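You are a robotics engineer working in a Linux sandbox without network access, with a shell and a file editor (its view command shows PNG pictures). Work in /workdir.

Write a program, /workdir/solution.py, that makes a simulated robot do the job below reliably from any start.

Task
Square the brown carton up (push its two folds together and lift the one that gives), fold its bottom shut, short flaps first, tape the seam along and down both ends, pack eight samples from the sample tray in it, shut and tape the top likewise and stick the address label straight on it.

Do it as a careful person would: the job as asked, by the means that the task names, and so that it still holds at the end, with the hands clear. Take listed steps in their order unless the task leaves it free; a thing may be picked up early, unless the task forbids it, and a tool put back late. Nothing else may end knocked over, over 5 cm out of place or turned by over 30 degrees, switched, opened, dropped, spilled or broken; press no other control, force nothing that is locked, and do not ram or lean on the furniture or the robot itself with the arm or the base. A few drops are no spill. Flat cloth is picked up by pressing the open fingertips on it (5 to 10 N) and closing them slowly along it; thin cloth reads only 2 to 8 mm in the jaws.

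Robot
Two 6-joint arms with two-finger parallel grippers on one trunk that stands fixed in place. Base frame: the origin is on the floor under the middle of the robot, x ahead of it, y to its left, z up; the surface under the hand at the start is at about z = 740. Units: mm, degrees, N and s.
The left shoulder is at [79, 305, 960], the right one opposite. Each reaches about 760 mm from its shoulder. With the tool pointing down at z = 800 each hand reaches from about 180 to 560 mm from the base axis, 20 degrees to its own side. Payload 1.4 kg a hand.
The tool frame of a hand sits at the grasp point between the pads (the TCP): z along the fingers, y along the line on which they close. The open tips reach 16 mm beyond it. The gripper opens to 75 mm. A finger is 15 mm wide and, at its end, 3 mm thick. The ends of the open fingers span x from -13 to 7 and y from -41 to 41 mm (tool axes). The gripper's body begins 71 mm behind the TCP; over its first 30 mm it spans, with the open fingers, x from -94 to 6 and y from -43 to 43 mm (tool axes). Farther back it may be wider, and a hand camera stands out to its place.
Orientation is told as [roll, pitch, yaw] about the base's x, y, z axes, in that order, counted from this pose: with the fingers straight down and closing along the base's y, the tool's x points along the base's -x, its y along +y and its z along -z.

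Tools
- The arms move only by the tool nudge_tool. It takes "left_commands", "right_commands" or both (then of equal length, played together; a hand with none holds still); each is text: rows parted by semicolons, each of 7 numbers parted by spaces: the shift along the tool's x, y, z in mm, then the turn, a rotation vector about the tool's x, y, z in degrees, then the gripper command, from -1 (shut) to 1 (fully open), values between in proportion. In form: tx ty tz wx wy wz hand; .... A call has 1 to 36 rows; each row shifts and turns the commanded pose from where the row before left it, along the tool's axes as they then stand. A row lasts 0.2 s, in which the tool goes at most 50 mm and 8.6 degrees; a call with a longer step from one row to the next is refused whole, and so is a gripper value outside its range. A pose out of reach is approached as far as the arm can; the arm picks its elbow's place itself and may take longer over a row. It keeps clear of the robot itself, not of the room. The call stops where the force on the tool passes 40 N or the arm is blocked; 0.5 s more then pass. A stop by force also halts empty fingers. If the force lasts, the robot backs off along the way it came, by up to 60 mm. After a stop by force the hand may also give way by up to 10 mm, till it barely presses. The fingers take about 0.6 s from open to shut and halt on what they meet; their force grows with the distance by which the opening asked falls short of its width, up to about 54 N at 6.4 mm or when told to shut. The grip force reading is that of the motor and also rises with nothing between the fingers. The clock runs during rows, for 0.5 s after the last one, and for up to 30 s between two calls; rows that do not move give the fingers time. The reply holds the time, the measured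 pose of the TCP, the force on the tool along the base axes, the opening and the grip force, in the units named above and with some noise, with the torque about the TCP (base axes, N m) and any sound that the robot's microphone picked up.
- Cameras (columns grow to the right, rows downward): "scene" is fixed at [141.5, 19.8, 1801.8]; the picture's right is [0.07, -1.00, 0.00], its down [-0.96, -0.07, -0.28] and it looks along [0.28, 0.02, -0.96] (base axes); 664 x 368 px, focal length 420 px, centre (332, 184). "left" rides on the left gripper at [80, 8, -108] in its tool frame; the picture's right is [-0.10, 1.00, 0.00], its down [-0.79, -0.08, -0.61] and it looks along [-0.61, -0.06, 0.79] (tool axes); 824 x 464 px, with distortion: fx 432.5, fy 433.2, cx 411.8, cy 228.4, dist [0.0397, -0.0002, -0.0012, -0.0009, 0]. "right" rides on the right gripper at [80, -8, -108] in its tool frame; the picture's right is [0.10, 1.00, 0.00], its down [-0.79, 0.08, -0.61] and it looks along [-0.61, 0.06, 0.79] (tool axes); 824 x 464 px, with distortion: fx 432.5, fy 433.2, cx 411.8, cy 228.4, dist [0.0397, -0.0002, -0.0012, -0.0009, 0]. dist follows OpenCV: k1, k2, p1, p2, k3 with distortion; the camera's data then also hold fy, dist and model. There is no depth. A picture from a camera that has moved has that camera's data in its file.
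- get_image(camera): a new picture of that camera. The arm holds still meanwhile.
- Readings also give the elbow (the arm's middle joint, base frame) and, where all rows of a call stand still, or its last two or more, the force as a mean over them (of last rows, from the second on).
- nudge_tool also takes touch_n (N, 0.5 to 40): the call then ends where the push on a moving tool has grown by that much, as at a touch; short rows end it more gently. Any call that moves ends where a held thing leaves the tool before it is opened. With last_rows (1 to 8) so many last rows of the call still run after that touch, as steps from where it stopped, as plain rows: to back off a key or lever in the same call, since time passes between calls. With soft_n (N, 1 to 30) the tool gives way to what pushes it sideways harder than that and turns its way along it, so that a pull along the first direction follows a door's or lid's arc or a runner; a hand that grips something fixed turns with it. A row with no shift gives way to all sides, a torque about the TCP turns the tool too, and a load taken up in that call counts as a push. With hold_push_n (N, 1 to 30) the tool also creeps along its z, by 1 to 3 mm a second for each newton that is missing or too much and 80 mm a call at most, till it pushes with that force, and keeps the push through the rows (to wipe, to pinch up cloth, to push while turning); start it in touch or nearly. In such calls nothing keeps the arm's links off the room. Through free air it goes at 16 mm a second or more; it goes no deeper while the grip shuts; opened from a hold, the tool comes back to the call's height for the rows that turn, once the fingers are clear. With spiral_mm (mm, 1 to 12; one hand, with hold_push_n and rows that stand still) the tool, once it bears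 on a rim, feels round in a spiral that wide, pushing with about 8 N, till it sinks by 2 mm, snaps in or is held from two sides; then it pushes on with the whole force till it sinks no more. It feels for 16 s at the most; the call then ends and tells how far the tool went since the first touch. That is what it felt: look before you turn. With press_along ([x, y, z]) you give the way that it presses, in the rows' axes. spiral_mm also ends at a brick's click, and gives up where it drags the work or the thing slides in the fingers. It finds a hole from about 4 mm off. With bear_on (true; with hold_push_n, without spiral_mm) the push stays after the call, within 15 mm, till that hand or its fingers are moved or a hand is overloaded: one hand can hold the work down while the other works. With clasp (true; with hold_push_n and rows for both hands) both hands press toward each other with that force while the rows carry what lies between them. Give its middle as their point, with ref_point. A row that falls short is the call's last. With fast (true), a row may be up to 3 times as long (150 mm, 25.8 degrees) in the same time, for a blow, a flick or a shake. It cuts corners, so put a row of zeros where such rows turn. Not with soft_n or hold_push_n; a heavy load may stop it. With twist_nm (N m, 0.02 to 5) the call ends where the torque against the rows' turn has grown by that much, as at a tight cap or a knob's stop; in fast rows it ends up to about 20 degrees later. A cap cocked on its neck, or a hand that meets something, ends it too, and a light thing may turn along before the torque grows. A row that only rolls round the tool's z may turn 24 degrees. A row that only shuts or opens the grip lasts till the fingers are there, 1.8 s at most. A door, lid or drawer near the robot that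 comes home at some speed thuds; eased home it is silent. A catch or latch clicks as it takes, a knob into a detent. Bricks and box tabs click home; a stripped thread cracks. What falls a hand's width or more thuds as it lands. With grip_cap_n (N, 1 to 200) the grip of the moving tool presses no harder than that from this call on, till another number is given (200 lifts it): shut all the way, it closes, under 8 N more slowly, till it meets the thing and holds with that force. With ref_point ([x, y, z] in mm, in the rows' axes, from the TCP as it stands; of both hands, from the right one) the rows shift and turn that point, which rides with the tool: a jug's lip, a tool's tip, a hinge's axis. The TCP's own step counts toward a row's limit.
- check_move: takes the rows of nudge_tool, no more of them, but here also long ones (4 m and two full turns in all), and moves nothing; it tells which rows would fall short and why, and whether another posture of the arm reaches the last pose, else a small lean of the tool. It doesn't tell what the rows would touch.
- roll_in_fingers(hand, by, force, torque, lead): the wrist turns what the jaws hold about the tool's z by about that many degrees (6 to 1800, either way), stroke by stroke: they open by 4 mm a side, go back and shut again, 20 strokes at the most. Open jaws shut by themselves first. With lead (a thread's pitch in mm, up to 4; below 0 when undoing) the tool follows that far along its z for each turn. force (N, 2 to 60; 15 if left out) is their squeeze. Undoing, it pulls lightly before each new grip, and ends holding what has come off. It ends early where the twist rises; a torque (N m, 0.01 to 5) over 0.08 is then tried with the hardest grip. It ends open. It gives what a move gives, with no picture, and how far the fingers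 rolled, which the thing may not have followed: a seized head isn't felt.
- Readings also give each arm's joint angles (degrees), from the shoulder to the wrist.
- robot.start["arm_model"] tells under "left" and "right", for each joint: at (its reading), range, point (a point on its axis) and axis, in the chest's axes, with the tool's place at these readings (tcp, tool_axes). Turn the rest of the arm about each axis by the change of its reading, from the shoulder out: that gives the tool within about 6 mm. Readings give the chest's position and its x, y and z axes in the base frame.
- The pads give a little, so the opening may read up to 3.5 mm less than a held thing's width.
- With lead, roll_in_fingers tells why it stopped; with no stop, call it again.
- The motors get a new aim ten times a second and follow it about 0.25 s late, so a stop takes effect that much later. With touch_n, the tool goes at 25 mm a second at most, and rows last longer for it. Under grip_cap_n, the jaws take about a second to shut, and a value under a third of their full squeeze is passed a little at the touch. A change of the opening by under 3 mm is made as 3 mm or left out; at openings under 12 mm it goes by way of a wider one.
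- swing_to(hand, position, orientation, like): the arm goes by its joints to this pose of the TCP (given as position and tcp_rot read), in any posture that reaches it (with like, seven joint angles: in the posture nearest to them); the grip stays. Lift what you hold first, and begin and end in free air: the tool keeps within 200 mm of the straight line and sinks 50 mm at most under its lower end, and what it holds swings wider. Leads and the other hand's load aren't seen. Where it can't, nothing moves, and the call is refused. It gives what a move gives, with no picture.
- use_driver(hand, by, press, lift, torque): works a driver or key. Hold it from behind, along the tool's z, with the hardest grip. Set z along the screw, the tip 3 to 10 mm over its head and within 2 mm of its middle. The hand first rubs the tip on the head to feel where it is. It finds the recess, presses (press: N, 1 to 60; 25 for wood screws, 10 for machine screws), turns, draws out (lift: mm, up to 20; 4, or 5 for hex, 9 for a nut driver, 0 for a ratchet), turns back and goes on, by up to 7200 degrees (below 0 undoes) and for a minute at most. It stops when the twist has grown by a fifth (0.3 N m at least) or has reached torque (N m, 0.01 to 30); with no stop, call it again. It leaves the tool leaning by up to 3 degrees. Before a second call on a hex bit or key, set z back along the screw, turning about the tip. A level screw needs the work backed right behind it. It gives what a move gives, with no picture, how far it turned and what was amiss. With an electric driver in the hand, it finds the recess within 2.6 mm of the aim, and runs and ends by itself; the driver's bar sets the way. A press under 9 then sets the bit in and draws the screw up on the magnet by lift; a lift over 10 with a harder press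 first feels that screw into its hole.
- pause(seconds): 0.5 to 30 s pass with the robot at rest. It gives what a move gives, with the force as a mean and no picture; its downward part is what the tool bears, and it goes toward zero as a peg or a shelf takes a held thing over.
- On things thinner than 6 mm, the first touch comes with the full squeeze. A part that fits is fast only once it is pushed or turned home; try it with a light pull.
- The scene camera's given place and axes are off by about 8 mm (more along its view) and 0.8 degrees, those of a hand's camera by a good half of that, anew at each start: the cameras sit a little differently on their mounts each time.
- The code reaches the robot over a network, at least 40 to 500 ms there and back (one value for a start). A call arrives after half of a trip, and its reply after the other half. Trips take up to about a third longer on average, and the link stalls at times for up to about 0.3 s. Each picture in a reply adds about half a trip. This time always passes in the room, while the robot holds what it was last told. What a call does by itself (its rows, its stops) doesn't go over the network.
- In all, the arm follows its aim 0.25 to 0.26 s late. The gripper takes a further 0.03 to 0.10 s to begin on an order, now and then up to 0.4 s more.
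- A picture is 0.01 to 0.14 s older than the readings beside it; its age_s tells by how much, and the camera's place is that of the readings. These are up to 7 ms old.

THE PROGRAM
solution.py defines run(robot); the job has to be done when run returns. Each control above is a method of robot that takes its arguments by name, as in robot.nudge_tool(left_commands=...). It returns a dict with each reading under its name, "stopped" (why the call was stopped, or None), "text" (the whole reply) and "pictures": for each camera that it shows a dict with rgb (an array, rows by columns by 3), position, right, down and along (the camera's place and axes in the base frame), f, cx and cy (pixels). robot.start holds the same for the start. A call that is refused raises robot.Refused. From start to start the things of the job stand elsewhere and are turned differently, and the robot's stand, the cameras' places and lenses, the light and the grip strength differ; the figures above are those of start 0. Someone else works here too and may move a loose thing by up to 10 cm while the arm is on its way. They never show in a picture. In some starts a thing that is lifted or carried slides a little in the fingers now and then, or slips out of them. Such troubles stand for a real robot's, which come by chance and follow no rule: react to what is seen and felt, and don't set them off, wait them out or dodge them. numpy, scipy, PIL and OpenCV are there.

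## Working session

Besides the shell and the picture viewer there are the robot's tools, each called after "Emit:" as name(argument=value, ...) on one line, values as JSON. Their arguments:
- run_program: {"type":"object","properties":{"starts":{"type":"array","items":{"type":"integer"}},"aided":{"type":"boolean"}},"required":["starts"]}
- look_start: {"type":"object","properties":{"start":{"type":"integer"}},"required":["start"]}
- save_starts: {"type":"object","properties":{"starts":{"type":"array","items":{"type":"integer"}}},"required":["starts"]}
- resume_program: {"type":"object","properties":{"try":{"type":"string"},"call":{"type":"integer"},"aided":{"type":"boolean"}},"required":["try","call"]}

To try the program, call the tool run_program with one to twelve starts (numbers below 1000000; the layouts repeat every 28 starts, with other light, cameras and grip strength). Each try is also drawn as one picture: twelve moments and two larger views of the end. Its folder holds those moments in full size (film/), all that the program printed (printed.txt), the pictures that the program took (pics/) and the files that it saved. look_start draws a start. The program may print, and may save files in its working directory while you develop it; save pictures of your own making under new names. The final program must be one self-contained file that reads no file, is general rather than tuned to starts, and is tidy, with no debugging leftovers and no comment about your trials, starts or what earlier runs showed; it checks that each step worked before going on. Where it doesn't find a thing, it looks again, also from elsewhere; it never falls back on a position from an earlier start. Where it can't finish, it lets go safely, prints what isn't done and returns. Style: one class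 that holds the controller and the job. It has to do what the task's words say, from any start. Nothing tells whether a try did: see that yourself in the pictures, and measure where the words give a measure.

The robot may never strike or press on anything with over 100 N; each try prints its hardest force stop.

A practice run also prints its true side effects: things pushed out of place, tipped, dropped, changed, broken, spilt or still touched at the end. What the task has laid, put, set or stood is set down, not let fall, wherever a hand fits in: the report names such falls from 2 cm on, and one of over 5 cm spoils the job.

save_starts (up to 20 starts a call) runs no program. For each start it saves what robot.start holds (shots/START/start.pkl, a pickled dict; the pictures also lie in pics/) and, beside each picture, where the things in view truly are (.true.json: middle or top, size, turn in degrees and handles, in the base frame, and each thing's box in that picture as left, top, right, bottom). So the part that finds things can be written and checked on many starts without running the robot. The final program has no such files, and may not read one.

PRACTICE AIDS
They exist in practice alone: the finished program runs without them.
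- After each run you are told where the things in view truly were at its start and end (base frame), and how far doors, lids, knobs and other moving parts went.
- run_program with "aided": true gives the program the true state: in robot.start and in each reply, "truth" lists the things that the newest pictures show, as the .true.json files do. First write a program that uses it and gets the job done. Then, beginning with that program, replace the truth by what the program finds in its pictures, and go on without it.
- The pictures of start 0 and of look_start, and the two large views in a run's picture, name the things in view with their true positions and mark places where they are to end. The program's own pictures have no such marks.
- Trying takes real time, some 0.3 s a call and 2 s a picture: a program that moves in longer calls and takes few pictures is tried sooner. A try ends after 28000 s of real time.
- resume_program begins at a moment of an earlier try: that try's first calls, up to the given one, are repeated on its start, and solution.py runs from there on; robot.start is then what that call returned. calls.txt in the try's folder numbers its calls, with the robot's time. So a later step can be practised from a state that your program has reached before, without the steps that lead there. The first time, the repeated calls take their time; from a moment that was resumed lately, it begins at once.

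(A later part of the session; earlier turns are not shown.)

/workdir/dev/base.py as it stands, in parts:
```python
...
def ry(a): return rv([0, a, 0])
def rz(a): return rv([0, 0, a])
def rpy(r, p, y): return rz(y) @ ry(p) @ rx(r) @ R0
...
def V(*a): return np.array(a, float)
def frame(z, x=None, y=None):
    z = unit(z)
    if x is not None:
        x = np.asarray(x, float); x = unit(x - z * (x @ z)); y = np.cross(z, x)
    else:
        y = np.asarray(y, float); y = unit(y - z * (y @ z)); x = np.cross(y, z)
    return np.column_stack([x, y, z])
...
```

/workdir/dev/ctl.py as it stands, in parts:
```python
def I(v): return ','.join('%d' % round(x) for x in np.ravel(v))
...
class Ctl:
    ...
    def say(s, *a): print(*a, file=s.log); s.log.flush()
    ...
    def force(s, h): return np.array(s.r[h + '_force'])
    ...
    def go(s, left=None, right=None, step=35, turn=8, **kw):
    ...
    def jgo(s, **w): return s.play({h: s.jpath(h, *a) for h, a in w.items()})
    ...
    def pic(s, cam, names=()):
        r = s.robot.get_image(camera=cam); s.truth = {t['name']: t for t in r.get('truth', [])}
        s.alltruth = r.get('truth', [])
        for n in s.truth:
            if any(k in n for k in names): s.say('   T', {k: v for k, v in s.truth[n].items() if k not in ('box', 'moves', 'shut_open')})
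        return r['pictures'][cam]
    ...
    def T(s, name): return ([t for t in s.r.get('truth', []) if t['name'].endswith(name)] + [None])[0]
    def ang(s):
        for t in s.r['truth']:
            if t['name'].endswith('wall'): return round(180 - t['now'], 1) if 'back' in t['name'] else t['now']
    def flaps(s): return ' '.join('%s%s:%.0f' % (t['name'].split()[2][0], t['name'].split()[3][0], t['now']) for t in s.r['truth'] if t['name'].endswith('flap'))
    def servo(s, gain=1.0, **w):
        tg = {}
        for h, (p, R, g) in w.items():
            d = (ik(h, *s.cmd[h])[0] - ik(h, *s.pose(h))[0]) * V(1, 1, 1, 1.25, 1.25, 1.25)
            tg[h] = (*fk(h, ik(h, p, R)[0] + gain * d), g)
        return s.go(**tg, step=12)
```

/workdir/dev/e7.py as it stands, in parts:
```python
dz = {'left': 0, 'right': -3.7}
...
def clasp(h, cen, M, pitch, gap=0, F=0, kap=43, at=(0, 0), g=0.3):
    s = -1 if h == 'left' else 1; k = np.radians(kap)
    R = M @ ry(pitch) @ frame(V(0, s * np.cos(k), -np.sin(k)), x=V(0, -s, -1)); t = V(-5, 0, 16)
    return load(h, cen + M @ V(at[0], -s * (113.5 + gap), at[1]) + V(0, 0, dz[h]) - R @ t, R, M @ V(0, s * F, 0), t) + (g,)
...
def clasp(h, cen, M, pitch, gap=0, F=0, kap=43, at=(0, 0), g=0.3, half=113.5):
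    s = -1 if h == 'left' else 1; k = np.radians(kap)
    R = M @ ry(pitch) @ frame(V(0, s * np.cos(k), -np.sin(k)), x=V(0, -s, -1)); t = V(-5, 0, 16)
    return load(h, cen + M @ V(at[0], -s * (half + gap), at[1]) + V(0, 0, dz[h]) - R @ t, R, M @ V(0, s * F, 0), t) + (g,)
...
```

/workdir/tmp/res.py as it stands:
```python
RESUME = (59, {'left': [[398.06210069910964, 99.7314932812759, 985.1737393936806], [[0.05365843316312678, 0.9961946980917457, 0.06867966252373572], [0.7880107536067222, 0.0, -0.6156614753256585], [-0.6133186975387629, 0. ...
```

```bash
cd /workdir/dev; cat base.py ctl.py h.py g.py b.sh show.sh
```

```text
import numpy as np, cv2, time, pickle
from scipy.spatial.transform import Rotation as Rot
np.set_printoptions(precision=1, suppress=True, linewidth=170)
R0 = np.diag([-1.0, 1.0, -1.0])
def rv(v): return Rot.from_rotvec(np.asarray(v, float), degrees=True).as_matrix()
def logr(R): return Rot.from_matrix(R).as_rotvec(degrees=True)
def rx(a): return rv([a, 0, 0])
def ry(a): return rv([0, a, 0])
def rz(a): return rv([0, 0, a])
def rpy(r, p, y): return rz(y) @ ry(p) @ rx(r) @ R0
def torpy(R): return Rot.from_matrix(R @ R0.T).as_euler('xyz', degrees=True)
def unit(v):
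    v = np.asarray(v, float); return v / np.linalg.norm(v)
def V(*a): return np.array(a, float)
def frame(z, x=None, y=None):
    z = unit(z)
    if x is not None:
        x = np.asarray(x, float); x = unit(x - z * (x @ z)); y = np.cross(z, x)
    else:
        y = np.asarray(y, float); y = unit(y - z * (y @ z)); x = np.cross(y, z)
    return np.column_stack([x, y, z])
IDX = [0, 1, 3, 4, 5, 6]
LIM = np.array([[-148, 173], [-88, 118], [2, 163], [-88, 88], [2, 178], [-118, 118.]])
UP, FORE, BEND = 264.0, np.hypot(245, 60), np.degrees(np.arctan2(60, 245))
def fk(h, q, full=False):
    s = 1 if h == 'right' else -1
    A = rz(s * q[0]); sh = V(60, -300 * s, 960) + A @ V(20, 0, 0)
    el = sh + A @ ry(q[1]) @ V(0, 0, UP); p4 = el + A @ ry(q[1] + q[2] - 90) @ V(245, 0, 60)
    B = A @ ry(q[1] + q[2] + q[3] - 180); w = p4 + B @ V(0, 0, -74)
    R = B @ rx(-s * (q[4] - 90)) @ rz(-s * q[5]) @ R0
    p = w + R @ V(44, 0, 166.3)
    return (p, R, [sh, el, p4, w], B) if full else (p, R)
def ik(h, p, R):
    s = 1 if h == 'right' else -1
    w = p - R @ V(44, 0, 166.3) - V(60, -300 * s, 960)
    a = np.arctan2(w[1], w[0]); c, n = np.cos(a), np.sin(a)
    M = np.array([[c, n, 0], [-n, c, 0], [0, 0, 1]]) @ R @ R0
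    pitch = np.arctan2(M[0, 2], M[2, 2]); lean = -np.arcsin(np.clip(M[1, 2], -1, 1)); spin = np.arctan2(M[1, 0], M[1, 1])
    r, z = np.hypot(w[0], w[1]) - 20 + 74 * np.sin(pitch), w[2] + 74 * np.cos(pitch)
    d = np.hypot(r, z)
    e = np.arccos(np.clip((d * d - UP * UP - FORE * FORE) / (2 * UP * FORE), -1, 1))
    q2 = np.degrees(np.arctan2(r, z) - np.arctan2(FORE * np.sin(e), UP + FORE * np.cos(e)))
    q3 = np.degrees(e) + BEND
    q = V(s * np.degrees(a), q2, q3, np.degrees(pitch) + 180 - q2 - q3, 90 - s * np.degrees(lean), -s * np.degrees(spin))
    return q, min((q - LIM[:, 0]).min(), (LIM[:, 1] - q).min(), (UP + FORE - d - 2) * 0.7)
def jac(h, q):
    p, R = fk(h, q); J = np.zeros((6, 6))
    for i in range(6):
        p1, R1 = fk(h, q + 0.01 * np.eye(6)[i])
        J[:, i] = np.r_[(p1 - p) / 1000 / np.radians(0.01), logr(R1 @ R.T) / 0.01]
    return J
STIFF = V(300, 300, 300, 14, 12.5, 12)
def load(h, p, R, F, at=(0, 0, 0)):
    """commanded pose at which the tool, standing at p,R, pushes with F at the tool point `at`"""
    q = ik(h, np.array(p, float), R)[0]; F = np.array(F, float)
    return fk(h, q + np.degrees(jac(h, q).T @ np.r_[F, np.cross(R @ np.array(at) / 1000, F)] / STIFF))
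def I(v): return ','.join('%d' % round(x) for x in np.ravel(v))
def I(v): return ','.join('%d' % round(x) for x in np.ravel(v))
OFF = {'left': V(-0.79,0.53,-0.61,1.11,-1.17,1.73), 'right': V(-1.69,0.72,0,1.29,-3.44,-1.69)}
def shift(h, p, R, sign): return fk(h, ik(h, p, R)[0] + sign * OFF[h])
class Count:
    def __init__(s, robot, ctl): s.r, s.c, s.n, s.st = robot, ctl, RESUME[0] if RESUME else 0, {}
    def __getattr__(s, k):
        def f(**kw):
            r = getattr(s.r, k)(**kw); s.n += 1; s.keep(); return r
        return f
    def keep(s):
        if hasattr(s.c, 'g'):
            s.st[s.n] = (s.n, {h: [x.tolist() for x in v] for h, v in s.c.cmd.items()}, {h: float(v) for h, v in s.c.g.items()}); pickle.dump(s.st, open('states.pkl', 'wb'))
class Ctl:
    def __init__(s, robot):
        st = robot.start; s.robot = robot = Count(robot, s)
        if 'left_position' not in st: st = robot.pause(seconds=0.5)
        s.r = st
        s.kin = ('left', 'right')
        s.cmd = {h: s.pose(h) for h in s.kin}
        s.g = {h: float(np.clip(st[h + '_grip_width'] / 37.5 - 1, -1, 1)) if st[h + '_grip_force'] < 8 else -1 for h in s.kin}
        if RESUME: s.cmd = {h: tuple(np.array(x) for x in v) for h, v in RESUME[1].items()}; s.g = RESUME[2]
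        s.quiet = False
        s.log = open('log.txt', 'w'); s.shots = []
    def say(s, *a): print(*a, file=s.log); s.log.flush()
    def pose(s, h): return shift(h, np.array(s.r[h + '_position']), rpy(*s.r[h + '_tcp_rot']), 1)
    def q(s, h): return np.array(s.r[h + '_joint angles'])[IDX]
    def force(s, h): return np.array(s.r[h + '_force'])
    def play(s, paths, **kw):
        n = max(len(v) for v in paths.values())
        paths = {h: v + [v[-1]] * (n - len(v)) for h, v in paths.items()}
        for h, v in paths.items():
            for i, (p, R, g) in enumerate(v):
                q, m = ik(h, p, R)
                if m < -0.5: raise RuntimeError(f'UNREACH {h} {i}/{len(v)} {p} {torpy(R)} {q} {m:.1f}')
        fine = {h: [] for h in paths}
        for i in range(n):
            prev = {h: v[i - 1] if i else (*s.cmd[h], s.g[h]) for h, v in paths.items()}
            m = max(int(max(np.linalg.norm(v[i][0] - prev[h][0]) / 47, np.linalg.norm(logr(prev[h][1].T @ v[i][1])) / 8.2)) + 1 for h, v in paths.items())
            for h, v in paths.items(): fine[h] += s.line(prev[h], v[i], m)
        paths = fine; n = max(len(v) for v in paths.values())
        for a in range(0, n, 36):
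            args = {}
            for h, v in paths.items():
                p0, Ra = shift(h, *s.cmd[h], -1); rows = []
                for p, R, g in v[a:a + 36]:
                    s.cmd[h] = (p, R); p, R = shift(h, p, R, -1)
                    rows.append(' '.join('%.3f' % x for x in np.r_[Ra.T @ (p - p0), logr(Ra.T @ R), g])); p0, Ra = p, R
                args[h + '_commands'] = '; '.join(rows); s.g[h] = g
            s.r = r = s.robot.nudge_tool(**args, **kw)
            s.shots.append(({h: s.cmd[h] for h in s.kin}, {k: v for k, v in r.items() if k != 'pictures'})); pickle.dump(s.shots, open('data.pkl', 'wb'))
            for k in r:
                if 'out of reach' in k and not r['stopped']: r['stopped'] = k[:5] + ' SHORT ' + str(r[k])
            extra = [l for l in r['text'].split('\n') if not l.startswith(('left', 'right', 'chest', 'time', 'stops so far'))]
            for h in (() if s.quiet and not r['stopped'] else paths):
                pp, RR = s.pose(h); p, R = s.cmd[h]
                s.say('#%d' % s.robot.n, h[0], I(pp), I(torpy(RR)), 'e', I(pp - p), I(logr(RR @ R.T)), 'F', I(s.force(h)), 'w%.0f' % r[h + '_grip_width'], (r['stopped'] or '')[:90], *[x for x in extra if not x.startswith('stopped')])
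            if r['stopped'] or kw.get('hold_push_n') or kw.get('soft_n'):
                for h in paths: s.cmd[h] = s.pose(h)
                s.robot.keep()
            if r['stopped']: return r
        return r
    def line(s, a, b, n):
        (p0, Ra, g0), (p1, Rb, g1) = a, b; w = logr(Ra.T @ Rb)
        return [(p0 + (p1 - p0) * t, Ra @ rv(w * t), g1) for t in np.arange(1, n + 1) / n]
    def go(s, left=None, right=None, step=35, turn=8, **kw):
        way = {h: (w if isinstance(w, list) else [w]) for h, w in (('left', left), ('right', right)) if w is not None}
        cur = {h: (*s.cmd[h], s.g[h]) for h in way}; paths = {h: [] for h in way}
        for k in range(max(len(w) for w in way.values())):
            nxt = {}
            for h, w in way.items():
                t = tuple(w[min(k, len(w) - 1)]) + (None, None)
                nxt[h] = tuple(c if x is None else (np.array(x, float) if i < 2 else x) for i, (c, x) in enumerate(zip(cur[h], t)))
            n = max(int(max(np.linalg.norm(nxt[h][0] - cur[h][0]) / step, np.linalg.norm(logr(cur[h][1].T @ nxt[h][1])) / turn)) + 1 for h in way)
            for h in way: paths[h] += s.line(cur[h], nxt[h], n)
            cur = nxt
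        return s.play(paths, **kw)
    def jpath(s, h, p, R, g=None):
        qa, qb = ik(h, *s.cmd[h])[0], ik(h, np.array(p, float), R)[0]
        n = int(np.abs(qb - qa).max() / 7) + 1
        return [(*fk(h, qa + (qb - qa) * t), s.g[h] if g is None else g) for t in np.arange(1, n + 1) / n]
    def jgo(s, **w): return s.play({h: s.jpath(h, *a) for h, a in w.items()})
    def mv(s, h, p=None, R=None, g=None, **kw): return s.go(**{h: (p, R, g)}, **kw)
    def pic(s, cam, names=()):
        r = s.robot.get_image(camera=cam); s.truth = {t['name']: t for t in r.get('truth', [])}
        s.alltruth = r.get('truth', [])
        for n in s.truth:
            if any(k in n for k in names): s.say('   T', {k: v for k, v in s.truth[n].items() if k not in ('box', 'moves', 'shut_open')})
        return r['pictures'][cam]
    def tr(s, names, keys=('centre', 'now', 'yaw', 'tilt')):
        s.say('      T', *[f"{t['name'].replace('brown carton ', '')}:{' '.join(I(t[k]) if k != 'now' else str(t[k]) for k in keys if k in t)}" for t in s.r.get('truth', []) if any(t['name'].endswith(n) for n in names)])
    def view(s, h, target, R, dist, up=22):
        c = V(80, 8 if h == 'left' else -8, -108); a = np.radians(38 - up)
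        d = V(-np.sin(a), 0, np.cos(a))
        return np.array(target) - R @ (c + d * dist), R
    def T(s, name): return ([t for t in s.r.get('truth', []) if t['name'].endswith(name)] + [None])[0]
    def ang(s):
        for t in s.r['truth']:
            if t['name'].endswith('wall'): return round(180 - t['now'], 1) if 'back' in t['name'] else t['now']
    def flaps(s): return ' '.join('%s%s:%.0f' % (t['name'].split()[2][0], t['name'].split()[3][0], t['now']) for t in s.r['truth'] if t['name'].endswith('flap'))
    def servo(s, gain=1.0, **w):
        tg = {}
        for h, (p, R, g) in w.items():
            d = (ik(h, *s.cmd[h])[0] - ik(h, *s.pose(h))[0]) * V(1, 1, 1, 1.25, 1.25, 1.25)
            tg[h] = (*fk(h, ik(h, p, R)[0] + gain * d), g)
        return s.go(**tg, step=12)
dz = {'left': 0, 'right': -3.7}
TT = {'left': V(-2, -3, 16), 'right': V(-2, 3, 16)}
def H(h, y, z, a, F=0, x=385, slope=0):
    s = -1 if h == 'left' else 1
    R = rx(s * a) @ R0; t = TT[h]
    return load(h, V(x, y, z + dz[h]) - R @ t, R, s * F * V(0, np.cos(slope), -np.sin(slope)), t) + (-1,)
def L(*a, **k): return H('left', *a, **k)
def Rr(*a, **k): return H('right', *a, **k)
def clasp(h, cen, M, pitch, gap=0, F=0, kap=43, at=(0, 0), g=0.3):
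    s = -1 if h == 'left' else 1; k = np.radians(kap)
    R = M @ ry(pitch) @ frame(V(0, s * np.cos(k), -np.sin(k)), x=V(0, -s, -1)); t = V(-5, 0, 16)
    return load(h, cen + M @ V(at[0], -s * (113.5 + gap), at[1]) + V(0, 0, dz[h]) - R @ t, R, M @ V(0, s * F, 0), t) + (g,)
GRIP, ROLLER = V(-93, -17, 0), V(125, -54, 0)
def gun(roller, head, om, gam=0, grip=GRIP):
    """tool pose for roller centre, heading of travel, handle elevation"""
    d = rz(head) @ V(1, 0, 0); u = V(0, 0, 1); o = np.radians(om)
    x = -(d * np.cos(o) + u * np.sin(o)); y = u * np.cos(o) - d * np.sin(o); G = np.column_stack([x, y, np.cross(x, y)])
    return roller + G @ (grip - ROLLER), G @ rpy(0, -gam, 0)
ROLLER = V(140, -50, 0)
def gunl(roller, head, om, gam=20, F=(0, 0, 0), grip=GRIP):
    p, R = gun(roller, head, om, gam, grip); T = rpy(0, -gam, 0).T
    q = ik('right', p, R)[0]; W = sum(np.r_[f, np.cross(R @ T @ (a - grip) / 1000, f)] for f, a in ((V(*F), ROLLER), (V(0, 0, 4.6), V(10, 0, -6))))
    return fk('right', q + np.degrees(jac('right', q).T @ W / STIFF))
def clasp(h, cen, M, pitch, gap=0, F=0, kap=43, at=(0, 0), g=0.3, half=113.5):
    s = -1 if h == 'left' else 1; k = np.radians(kap)
    R = M @ ry(pitch) @ frame(V(0, s * np.cos(k), -np.sin(k)), x=V(0, -s, -1)); t = V(-5, 0, 16)
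    return load(h, cen + M @ V(at[0], -s * (half + gap), at[1]) + V(0, 0, dz[h]) - R @ t, R, M @ V(0, s * F, 0), t) + (g,)
C = V(422, -45, 927); M = rz(12)
def gst(c):
    t = c.T('inside'); g = c.T('gun')
    if not g: return c.say('#%d' % c.robot.n, 'no gun')
    a, b = M.T @ (g['centre'] - C), M.T @ (g['handles'][0] - C); om = np.arctan2(b[2] - a[2], a[0] - b[0]) + np.radians(10.4)
    c.say('#%d' % c.robot.n, c.flaps(), t and I(t['top']), t and t['yaw'], 'F', I(M.T @ c.force('left')), I(M.T @ c.force('right')), 'om %.0f' % np.degrees(om), 'roller', I(a + 140 * V(np.cos(om), 0, -np.sin(om)) - 50 * V(np.sin(om), 0, np.cos(om)) - V(0, 0, 3.5)), *[l for l in c.r['text'].split('\n') if not l.startswith(('left', 'right', 'chest', 'time', 'stops so far'))])
def G(s, z, om, F=(0, 0, 0)): return gunl(C + M @ V(s + 4, -5, z + 3.5 - 10), 192, om, 15, M @ V(*F))
#!/bin/bash
# b.sh exp [run call]: build solution.py
cd /workdir
if [ -n "$2" ]; then python3 -c "
import pickle,glob
print('RESUME =', pickle.load(open(glob.glob('runs/$2*/states.pkl')[0],'rb'))[$3])" > tmp/res.py; else echo 'RESUME = None' > tmp/res.py; fi
cat dev/base.py tmp/res.py dev/ctl.py dev/$1.py > solution.py
python3 dev/dry.py
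#!/bin/bash
# show.sh [cols] [width] [run]: log + montage of pictures of the last run
d=${3:-$(ls -d /workdir/runs/*/ | sort | tail -1)}
echo $d; cut -c1-${W:-190} $d/log.txt | tail -${N:-60}
python3 /workdir/dev/mont.py /workdir/tmp/a.png ${1:-3} ${2:-500} $(ls $d/pics/*${C}.png | sort | grep -v '/000_' | tail -${P:-12})
```

```bash
cd /workdir/dev; for e in e6 e8 e9 e10 e11 e12 e13 e14 e15 e16 e17 e18 e7; do echo "#### $e"; sed -n '/^def run/,$p' $e.py; done
```

```text
#### e6
def run(robot):
    c = Ctl(robot); c.quiet = True
    a = 6
    c.go(right=Rr(-275, 860, a, 0, 400)); c.go(right=Rr(-275, 744, a, 0, 400)); c.go(right=Rr(-238, 744, a, 0, 400), step=8); c.go(right=Rr(-248, 760, a, 0, 400))
    a = 20
    c.go(left=L(146, 860, a), right=Rr(-249, 860, a))
    c.go(left=L(146, 752, a), right=Rr(-249, 752, a)); c.pic('scene')
    c.go(left=L(146, 742, a), right=Rr(-249, 749, a))
    y = c.T('left wall')['centre'][1] + 75
    c.go(left=L(y, 742, a, 2), right=Rr(y - 370, 749, a, 2), step=4)
    c.quiet = False
    c.go(left=L(y, 742, a, 10), right=Rr(y - 370, 752, a, 10), step=10)
    for th, F in ((5, 20), (10, 20), (20, 15), (35, 12), (50, 10), (70, 8), (90, 8), (100, 8)):
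        cy, cz = 220 + 150 * np.cos(np.radians(th)), 150 * np.sin(np.radians(th)); sl = np.arctan2(cz, cy)
        c.go(left=L(y, 742, a + th / 10, F, slope=sl * 0), right=Rr(y - cy, 743.5 + cz, a, F, slope=sl), step=8); c.say(th, c.ang(), c.flaps()); c.tr(['left wall'])
    c.pic('right'); c.pic('left'); c.pic('scene')
    for th in (90, 80, 70, 60, 45, 30):
        cy, cz = 225 + 150 * np.cos(np.radians(th)), 150 * np.sin(np.radians(th)) - 10
        c.go(right=Rr(y - cy, 743.5 + cz, a), step=8); c.say(th, c.ang(), c.flaps())
    c.pic('scene')
#### e8
def run(robot):
    c = Ctl(robot); c.quiet = True
    for tgt, R, d in (((350, -380, 790), rpy(0, -15, 0), 260), ((450, -380, 790), rpy(0, -15, 0), 260), ((555, -400, 790), rpy(0, -25, 0), 220), ((555, -400, 790), rpy(35, -30, 0), 220), ((555, -400, 790), rpy(-35, -30, 0), 220),
                      ((330, -380, 780), rpy(40, -10, 0), 240), ((330, -380, 780), rpy(-45, -10, 0), 240)):
        c.jgo(right=(*c.view('right', tgt, R, d, 15), 1)); c.pic('right', ['gun'] if d == 240 else [])
#### e9
def run(robot):
    c = Ctl(robot); c.quiet = True
    HG = {'left': V(399, 79, 923), 'right': V(422, -139, 923 - 3.7)}
    def P(h, a, r=52, off=4, lean=38):
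        s = -1 if h == 'left' else 1; k = np.radians(lean); a = np.radians(a)
        R = ry(-5) @ frame(V(0, s * np.sin(k), -np.cos(k)), x=V(0, -s, -1))
        return (HG[h] + V(0, s * (r * np.sin(a) - off * np.cos(a)), r * np.cos(a) + off * np.sin(a)) - R @ V(-3, 0, 16), R, -1)
    def both(A, **k): return c.go(**{h: [P(h, a, **k) for a in A] for h in HG}, step=8)
    both([-25]); c.pic('scene'); c.quiet = False
    for top in (45, 90, 115, 140):
        both(np.linspace(-5, top, 10)); c.say(top, c.flaps(), c.ang()); c.quiet = True
        if top in (90, 140): c.pic('scene'); c.pic('left')
        both(np.linspace(top, -5, 10)); c.say('  rel', c.flaps(), c.ang()); c.quiet = False
    c.r = c.robot.pause(seconds=10); c.say('  10s', c.flaps(), c.ang()); c.tr(['wall'])
    c.pic('scene'); c.pic('right')
#### e10
def run(robot):
    c = Ctl(robot); HS = ('left', 'right')
    def st(): c.say(c.ang(), c.flaps()); c.tr(['inside'], ('top', 'yaw'))
    c.quiet = True; c.go(**{h: [(c.cmd[h][0] + V(-20, 0, 40),)] for h in HS})
    c.jgo(left=(V(330, 300, 1000), rpy(0, 0, 0)), right=(V(330, -250, 1024), rpy(0, -30, 96), 0.2)); c.pic('scene', ['bottom flap'])
    def P(cen, yaw, z, g): return V(*cen, z) + rz(yaw) @ V(-77, 0, 0), rpy(0, -30, yaw + 90), g
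    c0, c1 = V(413, -26), V(420, -55)
    c.quiet = False
    c.go(right=[P(c0, 6, 1024, 0.2), P(c0, 6, 955, 0.2)]); st()
    c.go(right=P(c0, 6, 955, -1), grip_cap_n=15); st()
    c.go(right=[P(c0 + t * (c1 - c0), 6 - 86 * t, 957, -1) for t in np.linspace(0, 1, 14)]); st()
    c.go(right=P(c1, -80, 957, 0.2)); c.go(right=P(c1, -80, 1024, 0.2)); st()
    c.jgo(right=(V(330, -300, 1024), rpy(0, -10, 0), 0.2))
    c.pic('scene', ['wall', 'bottom flap'])
#### e11
def run(robot):
    c = Ctl(robot); HS = ('left', 'right'); C = V(420, -52, 927); M = rz(11.7)
    def st(): t = c.T('inside'); c.say('     ', c.flaps(), I(t['top']), t['yaw'], 'F', I(c.force('left')), I(c.force('right')))
    def P(h, a, r=60, off=5, lean=15):
        s = -1 if h == 'left' else 1; k = np.radians(lean); a = np.radians(a); t = V(-5, 0, 16)
        R = M @ ry(-15) @ frame(V(0, s * np.sin(k), -np.cos(k)), x=V(0, -s, -1))
        return C + M @ V(0, s * (-75 + r * np.sin(a) - off * np.cos(a)), dz[h] + r * np.cos(a) + off * np.sin(a)) - R @ t, R, -1
    def B(h, gap, F=0): return clasp(h, C - V(0, 0, 18), M, -15, gap, F, half=78.5, g=0.6, kap=35)
    c.quiet = True; c.jgo(left=B('left', 30), right=P('right', -40)); c.pic('scene')
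    for a, b in (HS[::-1], HS):
        c.go(**{a: [B(a, 25), P(a, -40)], b: [B(b, 25), B(b, 1)]}, step=15)
        for t in (0, 10, 20, 30, 40, 50, 62, 75, 90, 95):
            c.servo(**{a: P(a, t), b: B(b, 0)}); st()
        c.go(**{a: [P(a, t) for t in (80, 60, 40, 10, -40)], b: B(b, 5)}, step=20); st()
    RL = M @ rpy(0, -30, 0)
    def hold(z, y=0): return (C + M @ V(-80, y, z) - RL @ V(6, 0, 16), RL, 1)
    c.jgo(right=(V(400, -300, 1000), rpy(0, -20, 40), 0.4), left=hold(80, 150)); c.go(left=hold(70)); st(); c.quiet = False
    c.go(left=hold(0), step=6); st(); c.pic('left'); c.pic('scene')
#### e12
def run(robot):
    c = Ctl(robot); HS = ('left', 'right'); C = V(422, -45, 927); M = rz(12)
    def st(): t = c.T('inside'); c.say('     ', c.flaps(), t and I(t['top']), t and t['yaw'], 'F', I(c.force('left')), I(c.force('right'))); c.tr(['gun'], ('centre', 'handles', 'foot_top_z'))
    RL = M @ rpy(0, -30, 0)
    def hold(z, y=0): return (C + M @ V(-70, y, z) - RL @ V(5, 0, 16), RL, 0.5)
    c.go(left=hold(70)); c.go(left=hold(-13), step=6); st(); c.quiet = True
    R = rpy(0, -15, 0); p = V(332, -385, 772)
    c.go(right=[(p + V(-20, 0, 150), R, 0.4), (p, R, 0.4)], step=20); c.go(right=[(p, R, -1)] * 3, grip_cap_n=200)
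    c.go(right=[(p + V(0, 0, 250), R, -1)], step=20)
    def G(s, z, om, F=(0, 0, 0)): return gunl(C + M @ V(s, 0, z + 3.5 - 6), 192, om, 15, M @ V(*F))
    c.jgo(right=gun(V(560, -220, 980), 175, 55, 15)); c.jgo(right=G(145, 30, 55))
    c.quiet = False; c.go(right=G(140, -40, 66), step=10)
    c.pic('left'); c.pic('scene', ['gun']); c.r = c.robot.pause(seconds=0.5); st()
#### e13
def run(robot):
    c = Ctl(robot); HS = ('left', 'right'); C = V(422, -45, 927); M = rz(12)
    def st():
        t = c.T('inside'); g = c.T('gun'); a, b = M.T @ (g['centre'] - C), M.T @ (g['handles'][0] - C); om = np.arctan2(b[2] - a[2], a[0] - b[0]) + np.radians(10.4)
        c.say('#%d' % c.robot.n, c.flaps(), t and I(t['top']), t and t['yaw'], 'F', I(M.T @ c.force('left')), I(M.T @ c.force('right')), 'om %.0f' % np.degrees(om), 'roller', I(a + 140 * V(np.cos(om), 0, -np.sin(om)) - 50 * V(np.sin(om), 0, np.cos(om)) - V(0, 0, 3.5)), c.r.get('sound', ''), [l for l in c.r['text'].split('\n') if not l.startswith(('left', 'right', 'chest', 'time', 'stops so far'))])
    def G(s, z, om, F=(0, 0, 0)): return gunl(C + M @ V(s + 4, -5, z + 3.5 - 10), 192, om, 15, M @ V(*F))
    c.quiet = True
    for w in ((126, -50, 68, (-4, 0, 0)), (126, -50, 68, (-9, 0, 0)), (126, -25, 68, (-9, 0, 2)), (126, 0, 66, (-9, 0, 2)), (122, 9, 62, (-8, 0, -4)), (110, 12, 60, (-3, 0, -10)), (80, 12, 60, (-3, 0, -10)), (50, 12, 62, (-3, 0, -10))):
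        c.go(right=G(*w), step=5); st()
        if w[0] in (122, 80): c.pic('left'); c.pic('scene')
    c.pic('left'); c.pic('scene')
#### e14
def run(robot):
    c = Ctl(robot); c.quiet = True
    p, R = c.cmd['left']
    c.go(left=[(p + V(0, 0, 25),), (p + V(-30, 20, 60),)], step=8); c.pic('scene'); c.go(left=(p + V(-40, 170, 60),)); gst(c)
    def B(s, y, z, g=1, k=55): R = M @ ry(-5) @ frame(V(0, -np.cos(np.radians(k)), -np.sin(np.radians(k))), x=V(0, 1, -1)); return C + M @ V(s, y, z) - R @ V(0, 0, 16), R, g
    c.jgo(left=B(0, 130, 10)); c.pic('left')
    for w in ((20, 12, 58, (-3, 0, -10)), (-40, 12, 52, (-3, 0, -10)), (-95, 12, 48, (-3, 0, -10))):
        c.go(right=G(*w), step=8); c.pic('left'); c.pic('scene'); gst(c)
    c.go(left=[B(0, 130, 30), B(0, 45, 25), B(0, 45, -4)], step=8); gst(c); c.pic('left')
#### e15
def run(robot):
    c = Ctl(robot); c.quiet = True
    def B(s, y, z, F=0, g=-1, k=60): R = M @ ry(-5) @ frame(V(0, -np.cos(np.radians(k)), -np.sin(np.radians(k))), x=V(0, 1, -1)); return load('left', C + M @ V(s, y, z) - R @ V(0, 0, 16), R, (0, 0, -F), (0, 0, 16)) + (g,)
    c.go(left=[B(40, 130, 30), B(40, 40, 25), B(40, 40, 6), B(40, 40, 6, 14)], step=8); c.pic('scene'); gst(c)
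    for w in ((-108, 12, 44, (-2, 0, -5)), (-135, 14, 42, (-1, 0, 0)), (-135, 0, 40, (0, 0, 0)), (-125, 0, 38, (5, 0, 0)), (-125, -20, 38, (7, 0, -1)), (-125, -45, 38, (7, 0, -1))):
        c.go(right=G(*w), step=5); gst(c)
    for om in (42, 46, 50):
        c.go(right=G(-125, -45, om, (6, 0, -1)), step=5, turn=2); gst(c)
    c.go(right=G(-165, -45, 50), step=5); gst(c)
    c.go(right=G(-165, 50, 45), left=(c.cmd['left'][0] + V(0, 0, 50),)); gst(c)
    c.jgo(right=(V(300, -385, 1000), rpy(0, -15, 0)))
    for tgt, R, d in ((V(-140, 0, -10), rpy(0, -25, 0), 220),):
        c.jgo(left=(*c.view('left', C + M @ tgt, R, d, 12), 1)); c.pic('left')
    c.pic('scene')
#### e16
def run(robot):
    c = Ctl(robot); R = LR(); tip = V(378 + 14, -514, 820 - 4); p = tip - R @ V(0, 0, 16)
    def st(): c.tr(['label'], ('centre', 'yaw', 'tilt', 'foot_top_z'))
    c.jgo(right=(p + V(-45, -25, 40), R, -0.2)); c.pic('scene'); c.go(right=(p + V(-35, -20, 0), R, -0.2)); c.pic('right')
    c.go(right=(p, R), step=8); st(); c.go(right=(p, R, -1), grip_cap_n=15); st(); c.pic('right')
    c.go(right=(p + V(0, 0, 15), R), step=4); st(); c.pic('right')
    c.go(right=(p + V(0, 0, 40), R), step=4); st()
    c.go(right=(p + V(0, 0, 90), R), step=8); st(); c.pic('right')
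    c.go(right=(V(380, -400, 1020), R)); c.jgo(right=(V(360, -90, 1000), LR(18))); st()
    c.jgo(left=(*c.view('left', (410, -70, 980), rpy(0, -45, -72), 260, 18), 1)); c.pic('left'); c.pic('right')
#### e17
def run(robot):
    c = Ctl(robot); C = V(424, -34, 930.5); M = rz(20); c.pic('scene')
    def st():
        t = c.T('label'); c.say('     label', I(M.T @ (t['centre'] - C)), t['yaw'], t['tilt'], t['foot_top_z']); c.tr(['inside'], ('top', 'yaw'))
    def P(s, z, g=-1, tilt=24, y=-34): R = LR(18, tilt); return C + M @ V(s, y, z - 3.7) - R @ V(0, 0, 16), R, g
    c.go(left=(*c.view('left', C + M @ V(-10, -34, 10), rpy(0, -40, -70), 260, 8), 1))
    for s, z in ((-26, 70), (-26, 52), (-33, 35), (-40, 20), (-43, 8)):
        c.go(right=P(s, z), step=4); st()
        if z in (35, 8): c.pic('left'); c.pic('scene')
    c.go(right=P(-43, 11, -0.7)); st(); c.pic('left'); c.pic('scene')
    c.go(right=P(-70, 14, -0.7, y=-45), step=4); st(); c.pic('left'); c.pic('scene')
#### e18
def run(robot):
    c = Ctl(robot); C = V(424, -34, 930.5); M = rz(20)
    def st():
        t = c.T('label'); t and c.say('     label', I(M.T @ (t['centre'] - C)), t['yaw'], t['tilt'], t['foot_top_z']); c.tr(['inside'], ('top', 'yaw'))
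    def P(s, z, g=-1, tilt=24, y=-34): R = LR(18, tilt); return C + M @ V(s, y, z - 3.7) - R @ V(0, 0, 16), R, g
    def B(s, y, z, F=0, g=-1, k=55): R = M @ ry(-10) @ frame(V(0, -np.cos(np.radians(k)), -np.sin(np.radians(k))), x=V(0, 1, -1)); return load('left', C + M @ V(s, y, z) - R @ V(3, 0, 16), R, (0, 0, -F), (0, 0, 16)) + (g,)
    c.go(left=[B(40, 40, 40), B(40, -25, 25), B(40, -25, 2), B(40, -25, 2, 12)], step=8); st()
    c.go(right=P(-43, 11, -0.7)); st()
    for d in (15, 30, 45, 60):
        c.go(right=P(-43 - d, 11 + d / 10, -0.7), step=4); st()
        if d in (30, 60): c.pic('right'); c.pic('scene')
    c.go(right=[P(-110, 50, -0.7, y=-60), P(-110, 50, -0.7, y=-160)])
    for s in (0, -42):
        p = M.T @ (c.pose('left')[0] - C); c.quiet = True
        c.go(left=[B(p[0], -25, 25), B(s, -34, 25), B(s, -34, 2), B(s, -34, 2, 8), B(s, -34, 2), B(s, -34, 25)], step=8); st()
    c.go(left=(*c.view('left', C + M @ V(-10, -34, 10), rpy(0, -35, -70), 260, 4), 1)); c.pic('left'); c.pic('scene'); c.r = c.robot.pause(seconds=5); st()
#### e7
def run(robot):
    c = Ctl(robot); yaw(c); HS = ('left', 'right'); C = V(420, -52, 927); M = rz(11.7)
    def st(): t = c.T('inside'); c.say('     ', c.flaps(), I(t['top']), t['yaw'], 'F', I(c.force('left')), I(c.force('right')))
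    def P(h, a, r=60, off=5, lean=15):
        s = -1 if h == 'left' else 1; k = np.radians(lean); a = np.radians(a); t = V(-5, 0, 16)
        R = M @ ry(-15) @ frame(V(0, s * np.sin(k), -np.cos(k)), x=V(0, -s, -1))
        return C + M @ V(0, s * (-75 + r * np.sin(a) - off * np.cos(a)), dz[h] + r * np.cos(a) + off * np.sin(a)) - R @ t, R, -1
    def B(h, gap, F=0): return clasp(h, C - V(0, 0, 18), M, -15, gap, F, half=78.5, g=0.6, kap=35)
    c.quiet = True; c.jgo(left=B('left', 30), right=P('right', -40)); c.pic('scene')
    for a, b in (HS[::-1], HS):
        c.go(**{a: [B(a, 25), P(a, -40)], b: [B(b, 25), B(b, 1)]}, step=15)
        for t in (0, 10, 20, 30, 40, 50, 62, 75, 90, 95):
            c.servo(**{a: P(a, t), b: B(b, 0)}); st()
        c.go(**{a: [P(a, t) for t in (80, 60, 40, 10, -40)], b: B(b, 5)}, step=20); st()
    RL = M @ rpy(0, -30, 0)
    def hold(z, y=0): return (C + M @ V(-80, y, z) - RL @ V(6, 0, 16), RL, 1)
    c.jgo(right=(V(400, -300, 1000), rpy(0, -20, 40), 0.4), left=hold(80, 150)); c.go(left=hold(70)); st(); c.quiet = False
    c.go(left=hold(0), step=6); st(); c.pic('left'); c.pic('scene')
def yaw(c):
    HS = ('left', 'right')
    def st(): c.say(c.ang(), c.flaps()); c.tr(['inside'], ('top', 'yaw'))
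    c.quiet = True; c.go(**{h: [(c.cmd[h][0] + V(-20, 0, 40),)] for h in HS})
    c.jgo(left=(V(330, 300, 1000), rpy(0, 0, 0)), right=(V(330, -250, 1024), rpy(0, -30, 96), 0.2)); c.pic('scene')
    def P(cen, yaw, z, g): return V(*cen, z) + rz(yaw) @ V(-77, 0, 0), rpy(0, -30, yaw + 90), g
    c0, c1 = V(413, -26), V(420, -55)
    pass
    c.go(right=[P(c0, 6, 1024, 0.2), P(c0, 6, 955, 0.2)]); st()
    c.go(right=P(c0, 6, 955, -1), grip_cap_n=15); st()
    c.go(right=[P(c0 + t * (c1 - c0), 6 - 86 * t, 957, -1) for t in np.linspace(0, 1, 14)]); st()
    c.go(right=P(c1, -80, 957, 0.2)); c.go(right=P(c1, -80, 1024, 0.2)); st()
    c.jgo(right=(V(330, -300, 1024), rpy(0, -10, 0), 0.2))
    
```

View /workdir/start0/pics/000_scene.png

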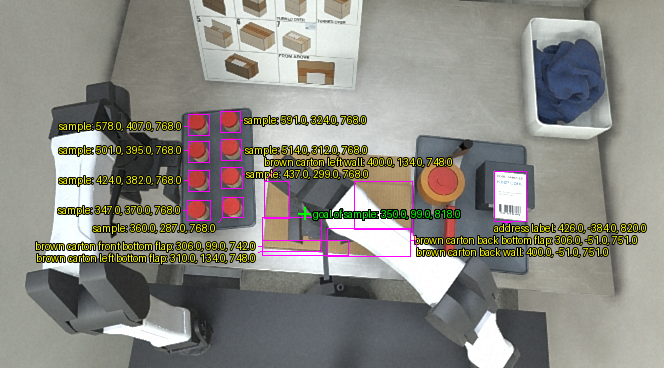

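```bash
cd /workdir; cut -c1-150 runs/026_start25/log.txt | tail -22; cut -c1-150 runs/048_start25/log.txt | head -24
(cat dev/h.py; cat <<'EOF'
def run(robot):
    c = Ctl(robot); c.quiet = True
    HG = {'left': V(399, 79, 923), 'right': V(422, -139, 923 - 3.7)}
    def P(h, a, r=52, off=4):
        s = -1 if h == 'left' else 1; k = np.radians(np.interp(a, (110, 170), (38, 10))); a = np.radians(a)
        R = ry(-5) @ frame(V(0, s * np.sin(k), -np.cos(k)), x=V(0, -s, -1))
        return (HG[h] + V(0, s * (r * np.sin(a) - off * np.cos(a)), r * np.cos(a) + off * np.sin(a)) - R @ V(-3, 0, 16), R, -1)
    def both(A, **k): return c.go(**{h: [P(h, a, **k) for a in A] for h in HG}, step=8)
    c.pic('scene'); both([0]); c.say(c.flaps())
    for n in (1, 1, 2):
        both(np.linspace(40, 140, 10)); c.say('held', c.r['time'], c.flaps())
        for i in range(n): c.r = c.robot.pause(seconds=30)
        c.say('held', c.r['time'], c.flaps())
        both(np.linspace(140, 40, 10)); c.say('  rel', c.r['time'], c.flaps())
    for t in (5, 10, 15, 30, 30, 30):
        c.r = c.robot.pause(seconds=t); c.say('  rel', c.robot.n, c.r['time'], c.flaps())
EOF
) > dev/e7.py; dev/b.sh e7 026 59
```

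```text
140 lb:134 rb:136 fb:-2 bb:-2 lt:1 87.5 -1,-1,1 0,2,2
  rel rb:82 lb:81 fb:-2 bb:-2 lt:1 87.4
140 lb:136 rb:136 fb:-2 bb:-2 lt:1 87.4 -2,0,2 -2,0,1
  rel rb:82 lb:82 fb:-2 bb:-2 lt:1 87.4
155 lb:148 rb:150 lt:1 fb:-2 bb:-2 87.4 -2,0,1 -3,1,1
  rel rb:89 lb:86 fb:-2 bb:-2 lt:1 87.4
170 lb:163 rb:163 lt:1 fb:-2 bb:-2 87.4 -2,-1,1 -3,1,1
  rel rb:98 lb:98 fb:-2 bb:-2 lt:1 87.4
182 rb:172 lb:172 lt:1 fb:-2 bb:-2 86.7 -1,-2,0 -1,2,1
  rel rb:108 lb:108 fb:-1 bb:-1 lt:1 87.3
      T right wall:426,-141,871 87.3 left wall:401,82,871 87.3 back wall:490,-24,871 92.7
87.4 fb:-2 lb:72 rb:73 bb:-2
      T inside:412,-26,921 -82
87.4 fb:-0 lb:72 rb:73 bb:-1
      T inside:414,-27,921 -83
87.1 fb:-1 lb:72 rb:73 bb:-1
      T inside:419,-54,923 -169
87.1 fb:-1 lb:72 rb:73 bb:-1
      T inside:420,-52,921 -168
      bb:2 fb:-1 lb:72 rb:73 421,-50,923 -168.0 F 0,1,0 -3,-2,-2
      bb:7 fb:-1 rb:73 lb:72 420,-49,923 -169.0 F 1,2,0 -1,-3,1
      bb:9 fb:0 rb:73 lb:72 419,-45,922 -169.0 F -1,5,0 3,-6,7
      bb:9 fb:1 rb:73 lb:72 418,-40,921 -169.0 F -2,10,0 2,-12,9
      bb:10 fb:3 rb:73 ft:12 lb:72 417,-37,920 -169.0 F -1,17,0 4,-19,19
#77 l 392,58,897 20,-48,-93 e -14,51,-57 15,9,8 F -1,3,-1 w60 stopped in row 3 (right hand): the force on the tool passed its limit at 42 N (the readi
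#77 r 436,-117,993 -18,-9,104 e 44,-70,23 -17,-14,-7 F 0,-3,8 w0 stopped in row 3 (right hand): the force on the tool passed its limit at 42 N (the re
      bb:8 fb:4 ft:0 rb:73 418,-31,921 -167.0 F -1,3,-1 0,-3,8
      bb:9 fb:5 ft:2 rb:73 417,-30,921 -168.0 F -4,14,0 -3,-16,30
#79 l 390,63,893 18,-47,-90 e -16,41,-43 11,8,6 F 0,2,0 w60 stopped in row 2 (right hand): the force on the tool passed its limit at 47 N (the reading
#79 r 437,-118,994 -20,-6,103 e 28,-68,48 -14,-11,-7 F -3,-3,13 w0 stopped in row 2 (right hand): the force on the tool passed its limit at 47 N (the 
      bb:8 fb:2 ft:1 rb:73 418,-31,921 -167.0 F 0,2,0 -3,-3,13
#80 l 389,62,892 18,-47,-90 e -10,22,-22 6,4,3 F 0,2,0 w60 stopped in row 5 (right hand): the force on the tool passed its limit at 51 N (the reading
#80 r 439,-119,994 -22,-5,102 e 18,-42,52 -8,-9,-5 F -4,-4,12 w0 stopped in row 5 (right hand): the force on the tool passed its limit at 51 N (the re
      bb:7 fb:3 ft:2 rb:73 419,-30,921 -167.0 F 0,2,0 -4,-4,12
#81 l 390,63,892 18,-47,-90 e -10,22,-21 6,4,3 F 0,2,0 w60 stopped in row 5 (right hand): the force on the tool passed its limit at 49 N (the reading
dry ok
```

Emit:
resume_program(try="026_start25", call=59, aided=true)

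```text
start 25: the program ran to its end; ended at 399 s after 18 calls; force stops 0; side effects: none; picture: runs/049_start25/film.png
truly, at the start (base frame, mm): brown carton middle [400.0, -1.0, 742.0], turned -90.0 degrees; sample middle [501.0, 221.0, 768.0], turned 72.0 degrees; brown carton inside top [350.0, -1.0, 818.0], turned -90.0 degrees; sample middle [457.0, 327.0, 768.0], turned 68.0 degrees; sample middle [383.0, 354.0, 768.0], turned 82.0 degrees; sample middle [575.0, 195.0, 768.0], turned 58.0 degrees; sample middle [355.0, 275.0, 768.0], turned 75.0 degrees; sample middle [428.0, 248.0, 768.0], turned 61.0 degrees; sample middle [530.0, 300.0, 768.0], turned 79.0 degrees; sample middle [603.0, 274.0, 768.0], turned 65.0 degrees; address label middle [435.0, -514.0, 820.0], turned -90.0 degrees; brown carton front bottom flap middle [306.0, -1.0, 742.0], turned to 0.0 degrees (shut 90.0, open 0.0); brown carton left bottom flap middle [310.0, 34.0, 748.0], turned to 0.0 degrees (shut 90.0, open 0.0); brown carton back bottom flap middle [306.0, -151.0, 751.0], turned to 0.0 degrees (shut 90.0, open 0.0); brown carton left wall middle [400.0, 34.0, 748.0], turned to 2.0 degrees (shut 90.0, open 0.0); sample tray middle [479.0, 274.0, 746.0], turned 70.0 degrees
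truly, at the end (base frame, mm): brown carton middle [336.0, -36.0, 871.0], turned -82.0 degrees; brown carton inside top [412.0, -26.0, 921.0], turned -82.0 degrees; sample middle [457.0, 327.0, 768.0], turned 68.0 degrees; sample middle [383.0, 354.0, 768.0], turned 82.0 degrees; sample middle [575.0, 195.0, 768.0], turned 58.0 degrees; sample middle [530.0, 300.0, 768.0], turned 79.0 degrees; sample middle [603.0, 274.0, 768.0], turned 65.0 degrees; address label middle [435.0, -514.0, 820.0], turned -90.0 degrees; brown carton right bottom flap middle [424.0, -102.0, 928.0], turned to 82.6 degrees (shut 90.0, open 0.0); brown carton left bottom flap middle [401.0, 44.0, 928.0], turned to 82.3 degrees (shut 90.0, open 0.0); brown carton left wall middle [398.0, 82.0, 871.0], turned to 87.4 degrees (shut 90.0, open 0.0); brown carton right wall middle [428.0, -140.0, 871.0], turned to 87.4 degrees (shut 90.0, open 0.0); brown carton front bottom flap middle [335.0, -36.0, 965.0], turned to -1.4 degrees (shut 90.0, open 0.0); brown carton back bottom flap middle [490.0, -22.0, 965.0], turned to -1.4 degrees (shut 90.0, open 0.0); brown carton back wall middle [489.0, -22.0, 871.0], turned to 92.6 degrees (shut 90.0, open 0.0); brown carton front top flap middle [337.0, -36.0, 778.0], turned to 0.7 degrees (shut 90.0, open 0.0)
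truly, parts that move: brown carton front bottom flap turns from 90 (shut) to 0 (open) degrees: 0 at the start, -1.5 to 0 on the way, -1.4 at the end; brown carton left bottom flap turns from 90 (shut) to 0 (open) degrees: 0 at the start, 0 to 136 on the way, 82.3 at the end; brown carton back bottom flap turns from 90 (shut) to 0 (open) degrees: 0 at the start, -1.5 to 0 on the way, -1.4 at the end; brown carton left wall turns from 90 (shut) to 0 (open) degrees: 2 at the start, 2 to 87.4 on the way, 87.4 at the end; brown carton right bottom flap turns from 90 (shut) to 0 (open) degrees: 72.8 at the start, 72.8 to 136.4 on the way, 82.6 at the end; brown carton right wall turns from 90 (shut) to 0 (open) degrees: 87.4 at the start, 87.4 to 87.4 on the way, 87.4 at the end; brown carton back wall turns from 90 (shut) to 0 (open) degrees: 92.6 at the start, 92.6 to 92.6 on the way, 92.6 at the end; brown carton front top flap turns from 90 (shut) to 0 (open) degrees: 0.7 at the start, 0.7 to 0.7 on the way, 0.7 at the end
```

```bash
cd /workdir; cat $(ls -d runs/*/ | sort | tail -1)/log.txt
```

```text
rb:73 lb:72 fb:-2 bb:-2 ft:1
held 129.8 lb:134 rb:135 bb:-2 fb:-2 bt:1
held 160.5 lb:134 rb:136 bb:-2 fb:-2 bt:1
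  rel 165.0 rb:82 lb:81 fb:-2 bb:-2 bt:1
held 169.6 lb:135 rb:136 fb:-2 bb:-2 bt:1
held 200.3 lb:135 rb:136 fb:-2 bb:-2 bt:1
  rel 204.8 lb:82 rb:91 fb:-2 bb:-2 ft:1
held 209.3 lb:136 rb:136 bb:-2 fb:-2 bt:1
held 270.7 lb:136 rb:136 bb:-1 fb:-1 bt:1
  rel 275.2 rb:83 lb:82 fb:-1 bb:-1 bt:1
  rel 72 280.9 rb:83 lb:82 fb:-1 bb:-1 ft:1
  rel 73 291.6 rb:83 lb:82 fb:-1 bb:-1 ft:1
  rel 74 307.3 rb:83 lb:82 fb:-1 bb:-1 ft:1
  rel 75 338.0 rb:83 lb:82 fb:-1 bb:-1 ft:1
  rel 76 368.7 rb:83 lb:82 fb:-1 bb:-1 ft:1
  rel 77 399.4 rb:83 lb:82 fb:-1 bb:-1 ft:1
```

```bash
cd /workdir; cut -c1-100 runs/036_start25/log.txt | head -24
(cat dev/h.py; cat <<'EOF'
def run(robot):
    c = Ctl(robot); yaw(c); HS = ('left', 'right'); C = V(420, -52, 927); M = rz(11.7)
    def st(): t = c.T('inside'); c.say(c.robot.n, c.flaps(), c.ang(), I(t['top']), t['yaw'], 'F', I(c.force('left')), I(c.force('right')))
    def P(h, a, r=60, off=5, lean=15):
        s = -1 if h == 'left' else 1; k = np.radians(lean); a = np.radians(a); t = V(-5, 0, 16)
        R = M @ ry(-15) @ frame(V(0, s * np.sin(k), -np.cos(k)), x=V(0, -s, -1))
        return C + M @ V(0, s * (-75 + r * np.sin(a) - off * np.cos(a)), dz[h] + r * np.cos(a) + off * np.sin(a)) - R @ t, R, -1
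    def B(h, gap, F=0): return clasp(h, C - V(0, 0, 18), M, -15, gap, F, half=78.5, g=0.6, kap=35)
    c.quiet = True; c.jgo(left=B('left', 30), right=P('right', -40)); c.pic('scene')
    for a, b in (HS[::-1], HS):
        c.go(**{a: [B(a, 25), P(a, -40)], b: [B(b, 25), B(b, 1)]}, step=15)
        for t in (0, 10, 20, 30, 40, 50, 62, 75, 90, 95):
            c.servo(**{a: P(a, t), b: B(b, 0)}); st()
            if np.linalg.norm(c.force(a)) > 32: return
        c.go(**{a: [P(a, t) for t in (80, 60, 40, 10, -40)], b: B(b, 5)}, step=20); st()
def yaw(c):
    HS = ('left', 'right')
    c.quiet = True; c.go(**{h: [(c.cmd[h][0] + V(-20, 0, 40),)] for h in HS})
    c.jgo(left=(V(330, 300, 1000), rpy(0, 0, 0)), right=(V(330, -250, 1024), rpy(0, -30, 96), 0.2)); c.pic('scene')
    def P(cen, yaw, z, g): return V(*cen, z) + rz(yaw) @ V(-77, 0, 0), rpy(0, -30, yaw + 90), g
    c0, c1 = V(413, -26), V(420, -55)
    c.go(right=[P(c0, 6, 1024, 0.2), P(c0, 6, 955, 0.2)])
    c.go(right=P(c0, 6, 955, -1), grip_cap_n=15)
    c.go(right=[P(c0 + t * (c1 - c0), 6 - 86 * t, 957, -1) for t in np.linspace(0, 1, 14)])
    c.go(right=P(c1, -80, 957, 0.2)); c.go(right=P(c1, -80, 1024, 0.2))
    c.jgo(right=(V(330, -300, 1024), rpy(0, -10, 0), 0.2))
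EOF
) > dev/e7.py; dev/b.sh e7 049 72
```

```text
      bb:2 fb:-1 lb:92 rb:93 422,-50,921 -169.0 F -2,1,-1 -2,-1,-1
      bb:8 fb:-1 lb:92 rb:93 422,-48,922 -168.0 F -1,1,0 0,-2,0
      bb:14 fb:-1 lb:92 rb:93 422,-47,922 -168.0 F 1,4,0 -1,-5,1
      bb:24 fb:-1 lb:92 rb:93 422,-48,922 -168.0 F 0,5,-2 0,-5,1
      bb:31 fb:-1 rb:93 lb:92 422,-46,923 -168.0 F -2,6,1 0,-7,2
      bb:46 fb:-1 rb:93 lb:92 421,-48,923 -169.0 F -1,8,-2 2,-7,3
      bb:64 fb:-1 rb:93 lb:92 422,-54,921 -169.0 F 1,4,0 -2,-6,2
      bb:75 fb:-1 rb:93 lb:92 423,-56,921 -170.0 F -2,5,-1 1,-3,4
      bb:90 fb:-1 rb:93 lb:92 423,-56,921 -170.0 F 0,2,0 1,-2,7
      bb:90 fb:-1 rb:93 lb:92 423,-56,921 -170.0 F -1,2,0 -4,-1,14
      fb:-1 bb:47 rb:93 lb:92 423,-57,921 -170.0 F 0,-1,-1 -2,-1,0
      fb:1 bb:47 lb:92 rb:93 424,-52,922 -168.0 F -3,2,-2 2,-2,0
      fb:7 bb:47 lb:92 rb:93 424,-53,922 -168.0 F -3,4,0 3,-3,0
      fb:13 bb:47 lb:92 rb:93 424,-54,923 -168.0 F -3,6,1 0,-4,0
      fb:23 bb:47 rb:93 lb:92 424,-54,923 -168.0 F -3,6,1 3,-4,0
      fb:29 bb:47 lb:92 rb:93 425,-55,923 -168.0 F -3,8,3 -2,-5,0
      fb:47 bb:47 lb:92 rb:93 424,-54,923 -168.0 F 0,5,4 3,-7,0
      fb:66 bb:47 rb:93 lb:92 422,-45,921 -168.0 F -3,6,2 -1,-4,0
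      fb:75 bb:47 rb:93 lb:92 421,-44,921 -168.0 F -3,3,2 1,-2,0
      fb:86 bb:57 rb:93 lb:92 422,-45,921 -168.0 F -2,2,7 -2,-1,0
      fb:90 bb:61 rb:93 lb:92 422,-46,921 -168.0 F -1,1,9 3,-1,0
      bb:47 fb:46 lb:92 rb:93 422,-45,921 -168.0 F 1,-1,0 -2,1,0
      rb:93 bb:47 fb:46 422,-45,921 -168.0 F 0,1,-1 2,0,1
#106 l 341,-74,952 -2,-31,13 e 3,-6,9 -2,-1,0 F -2,-1,12 w75 
dry ok
```

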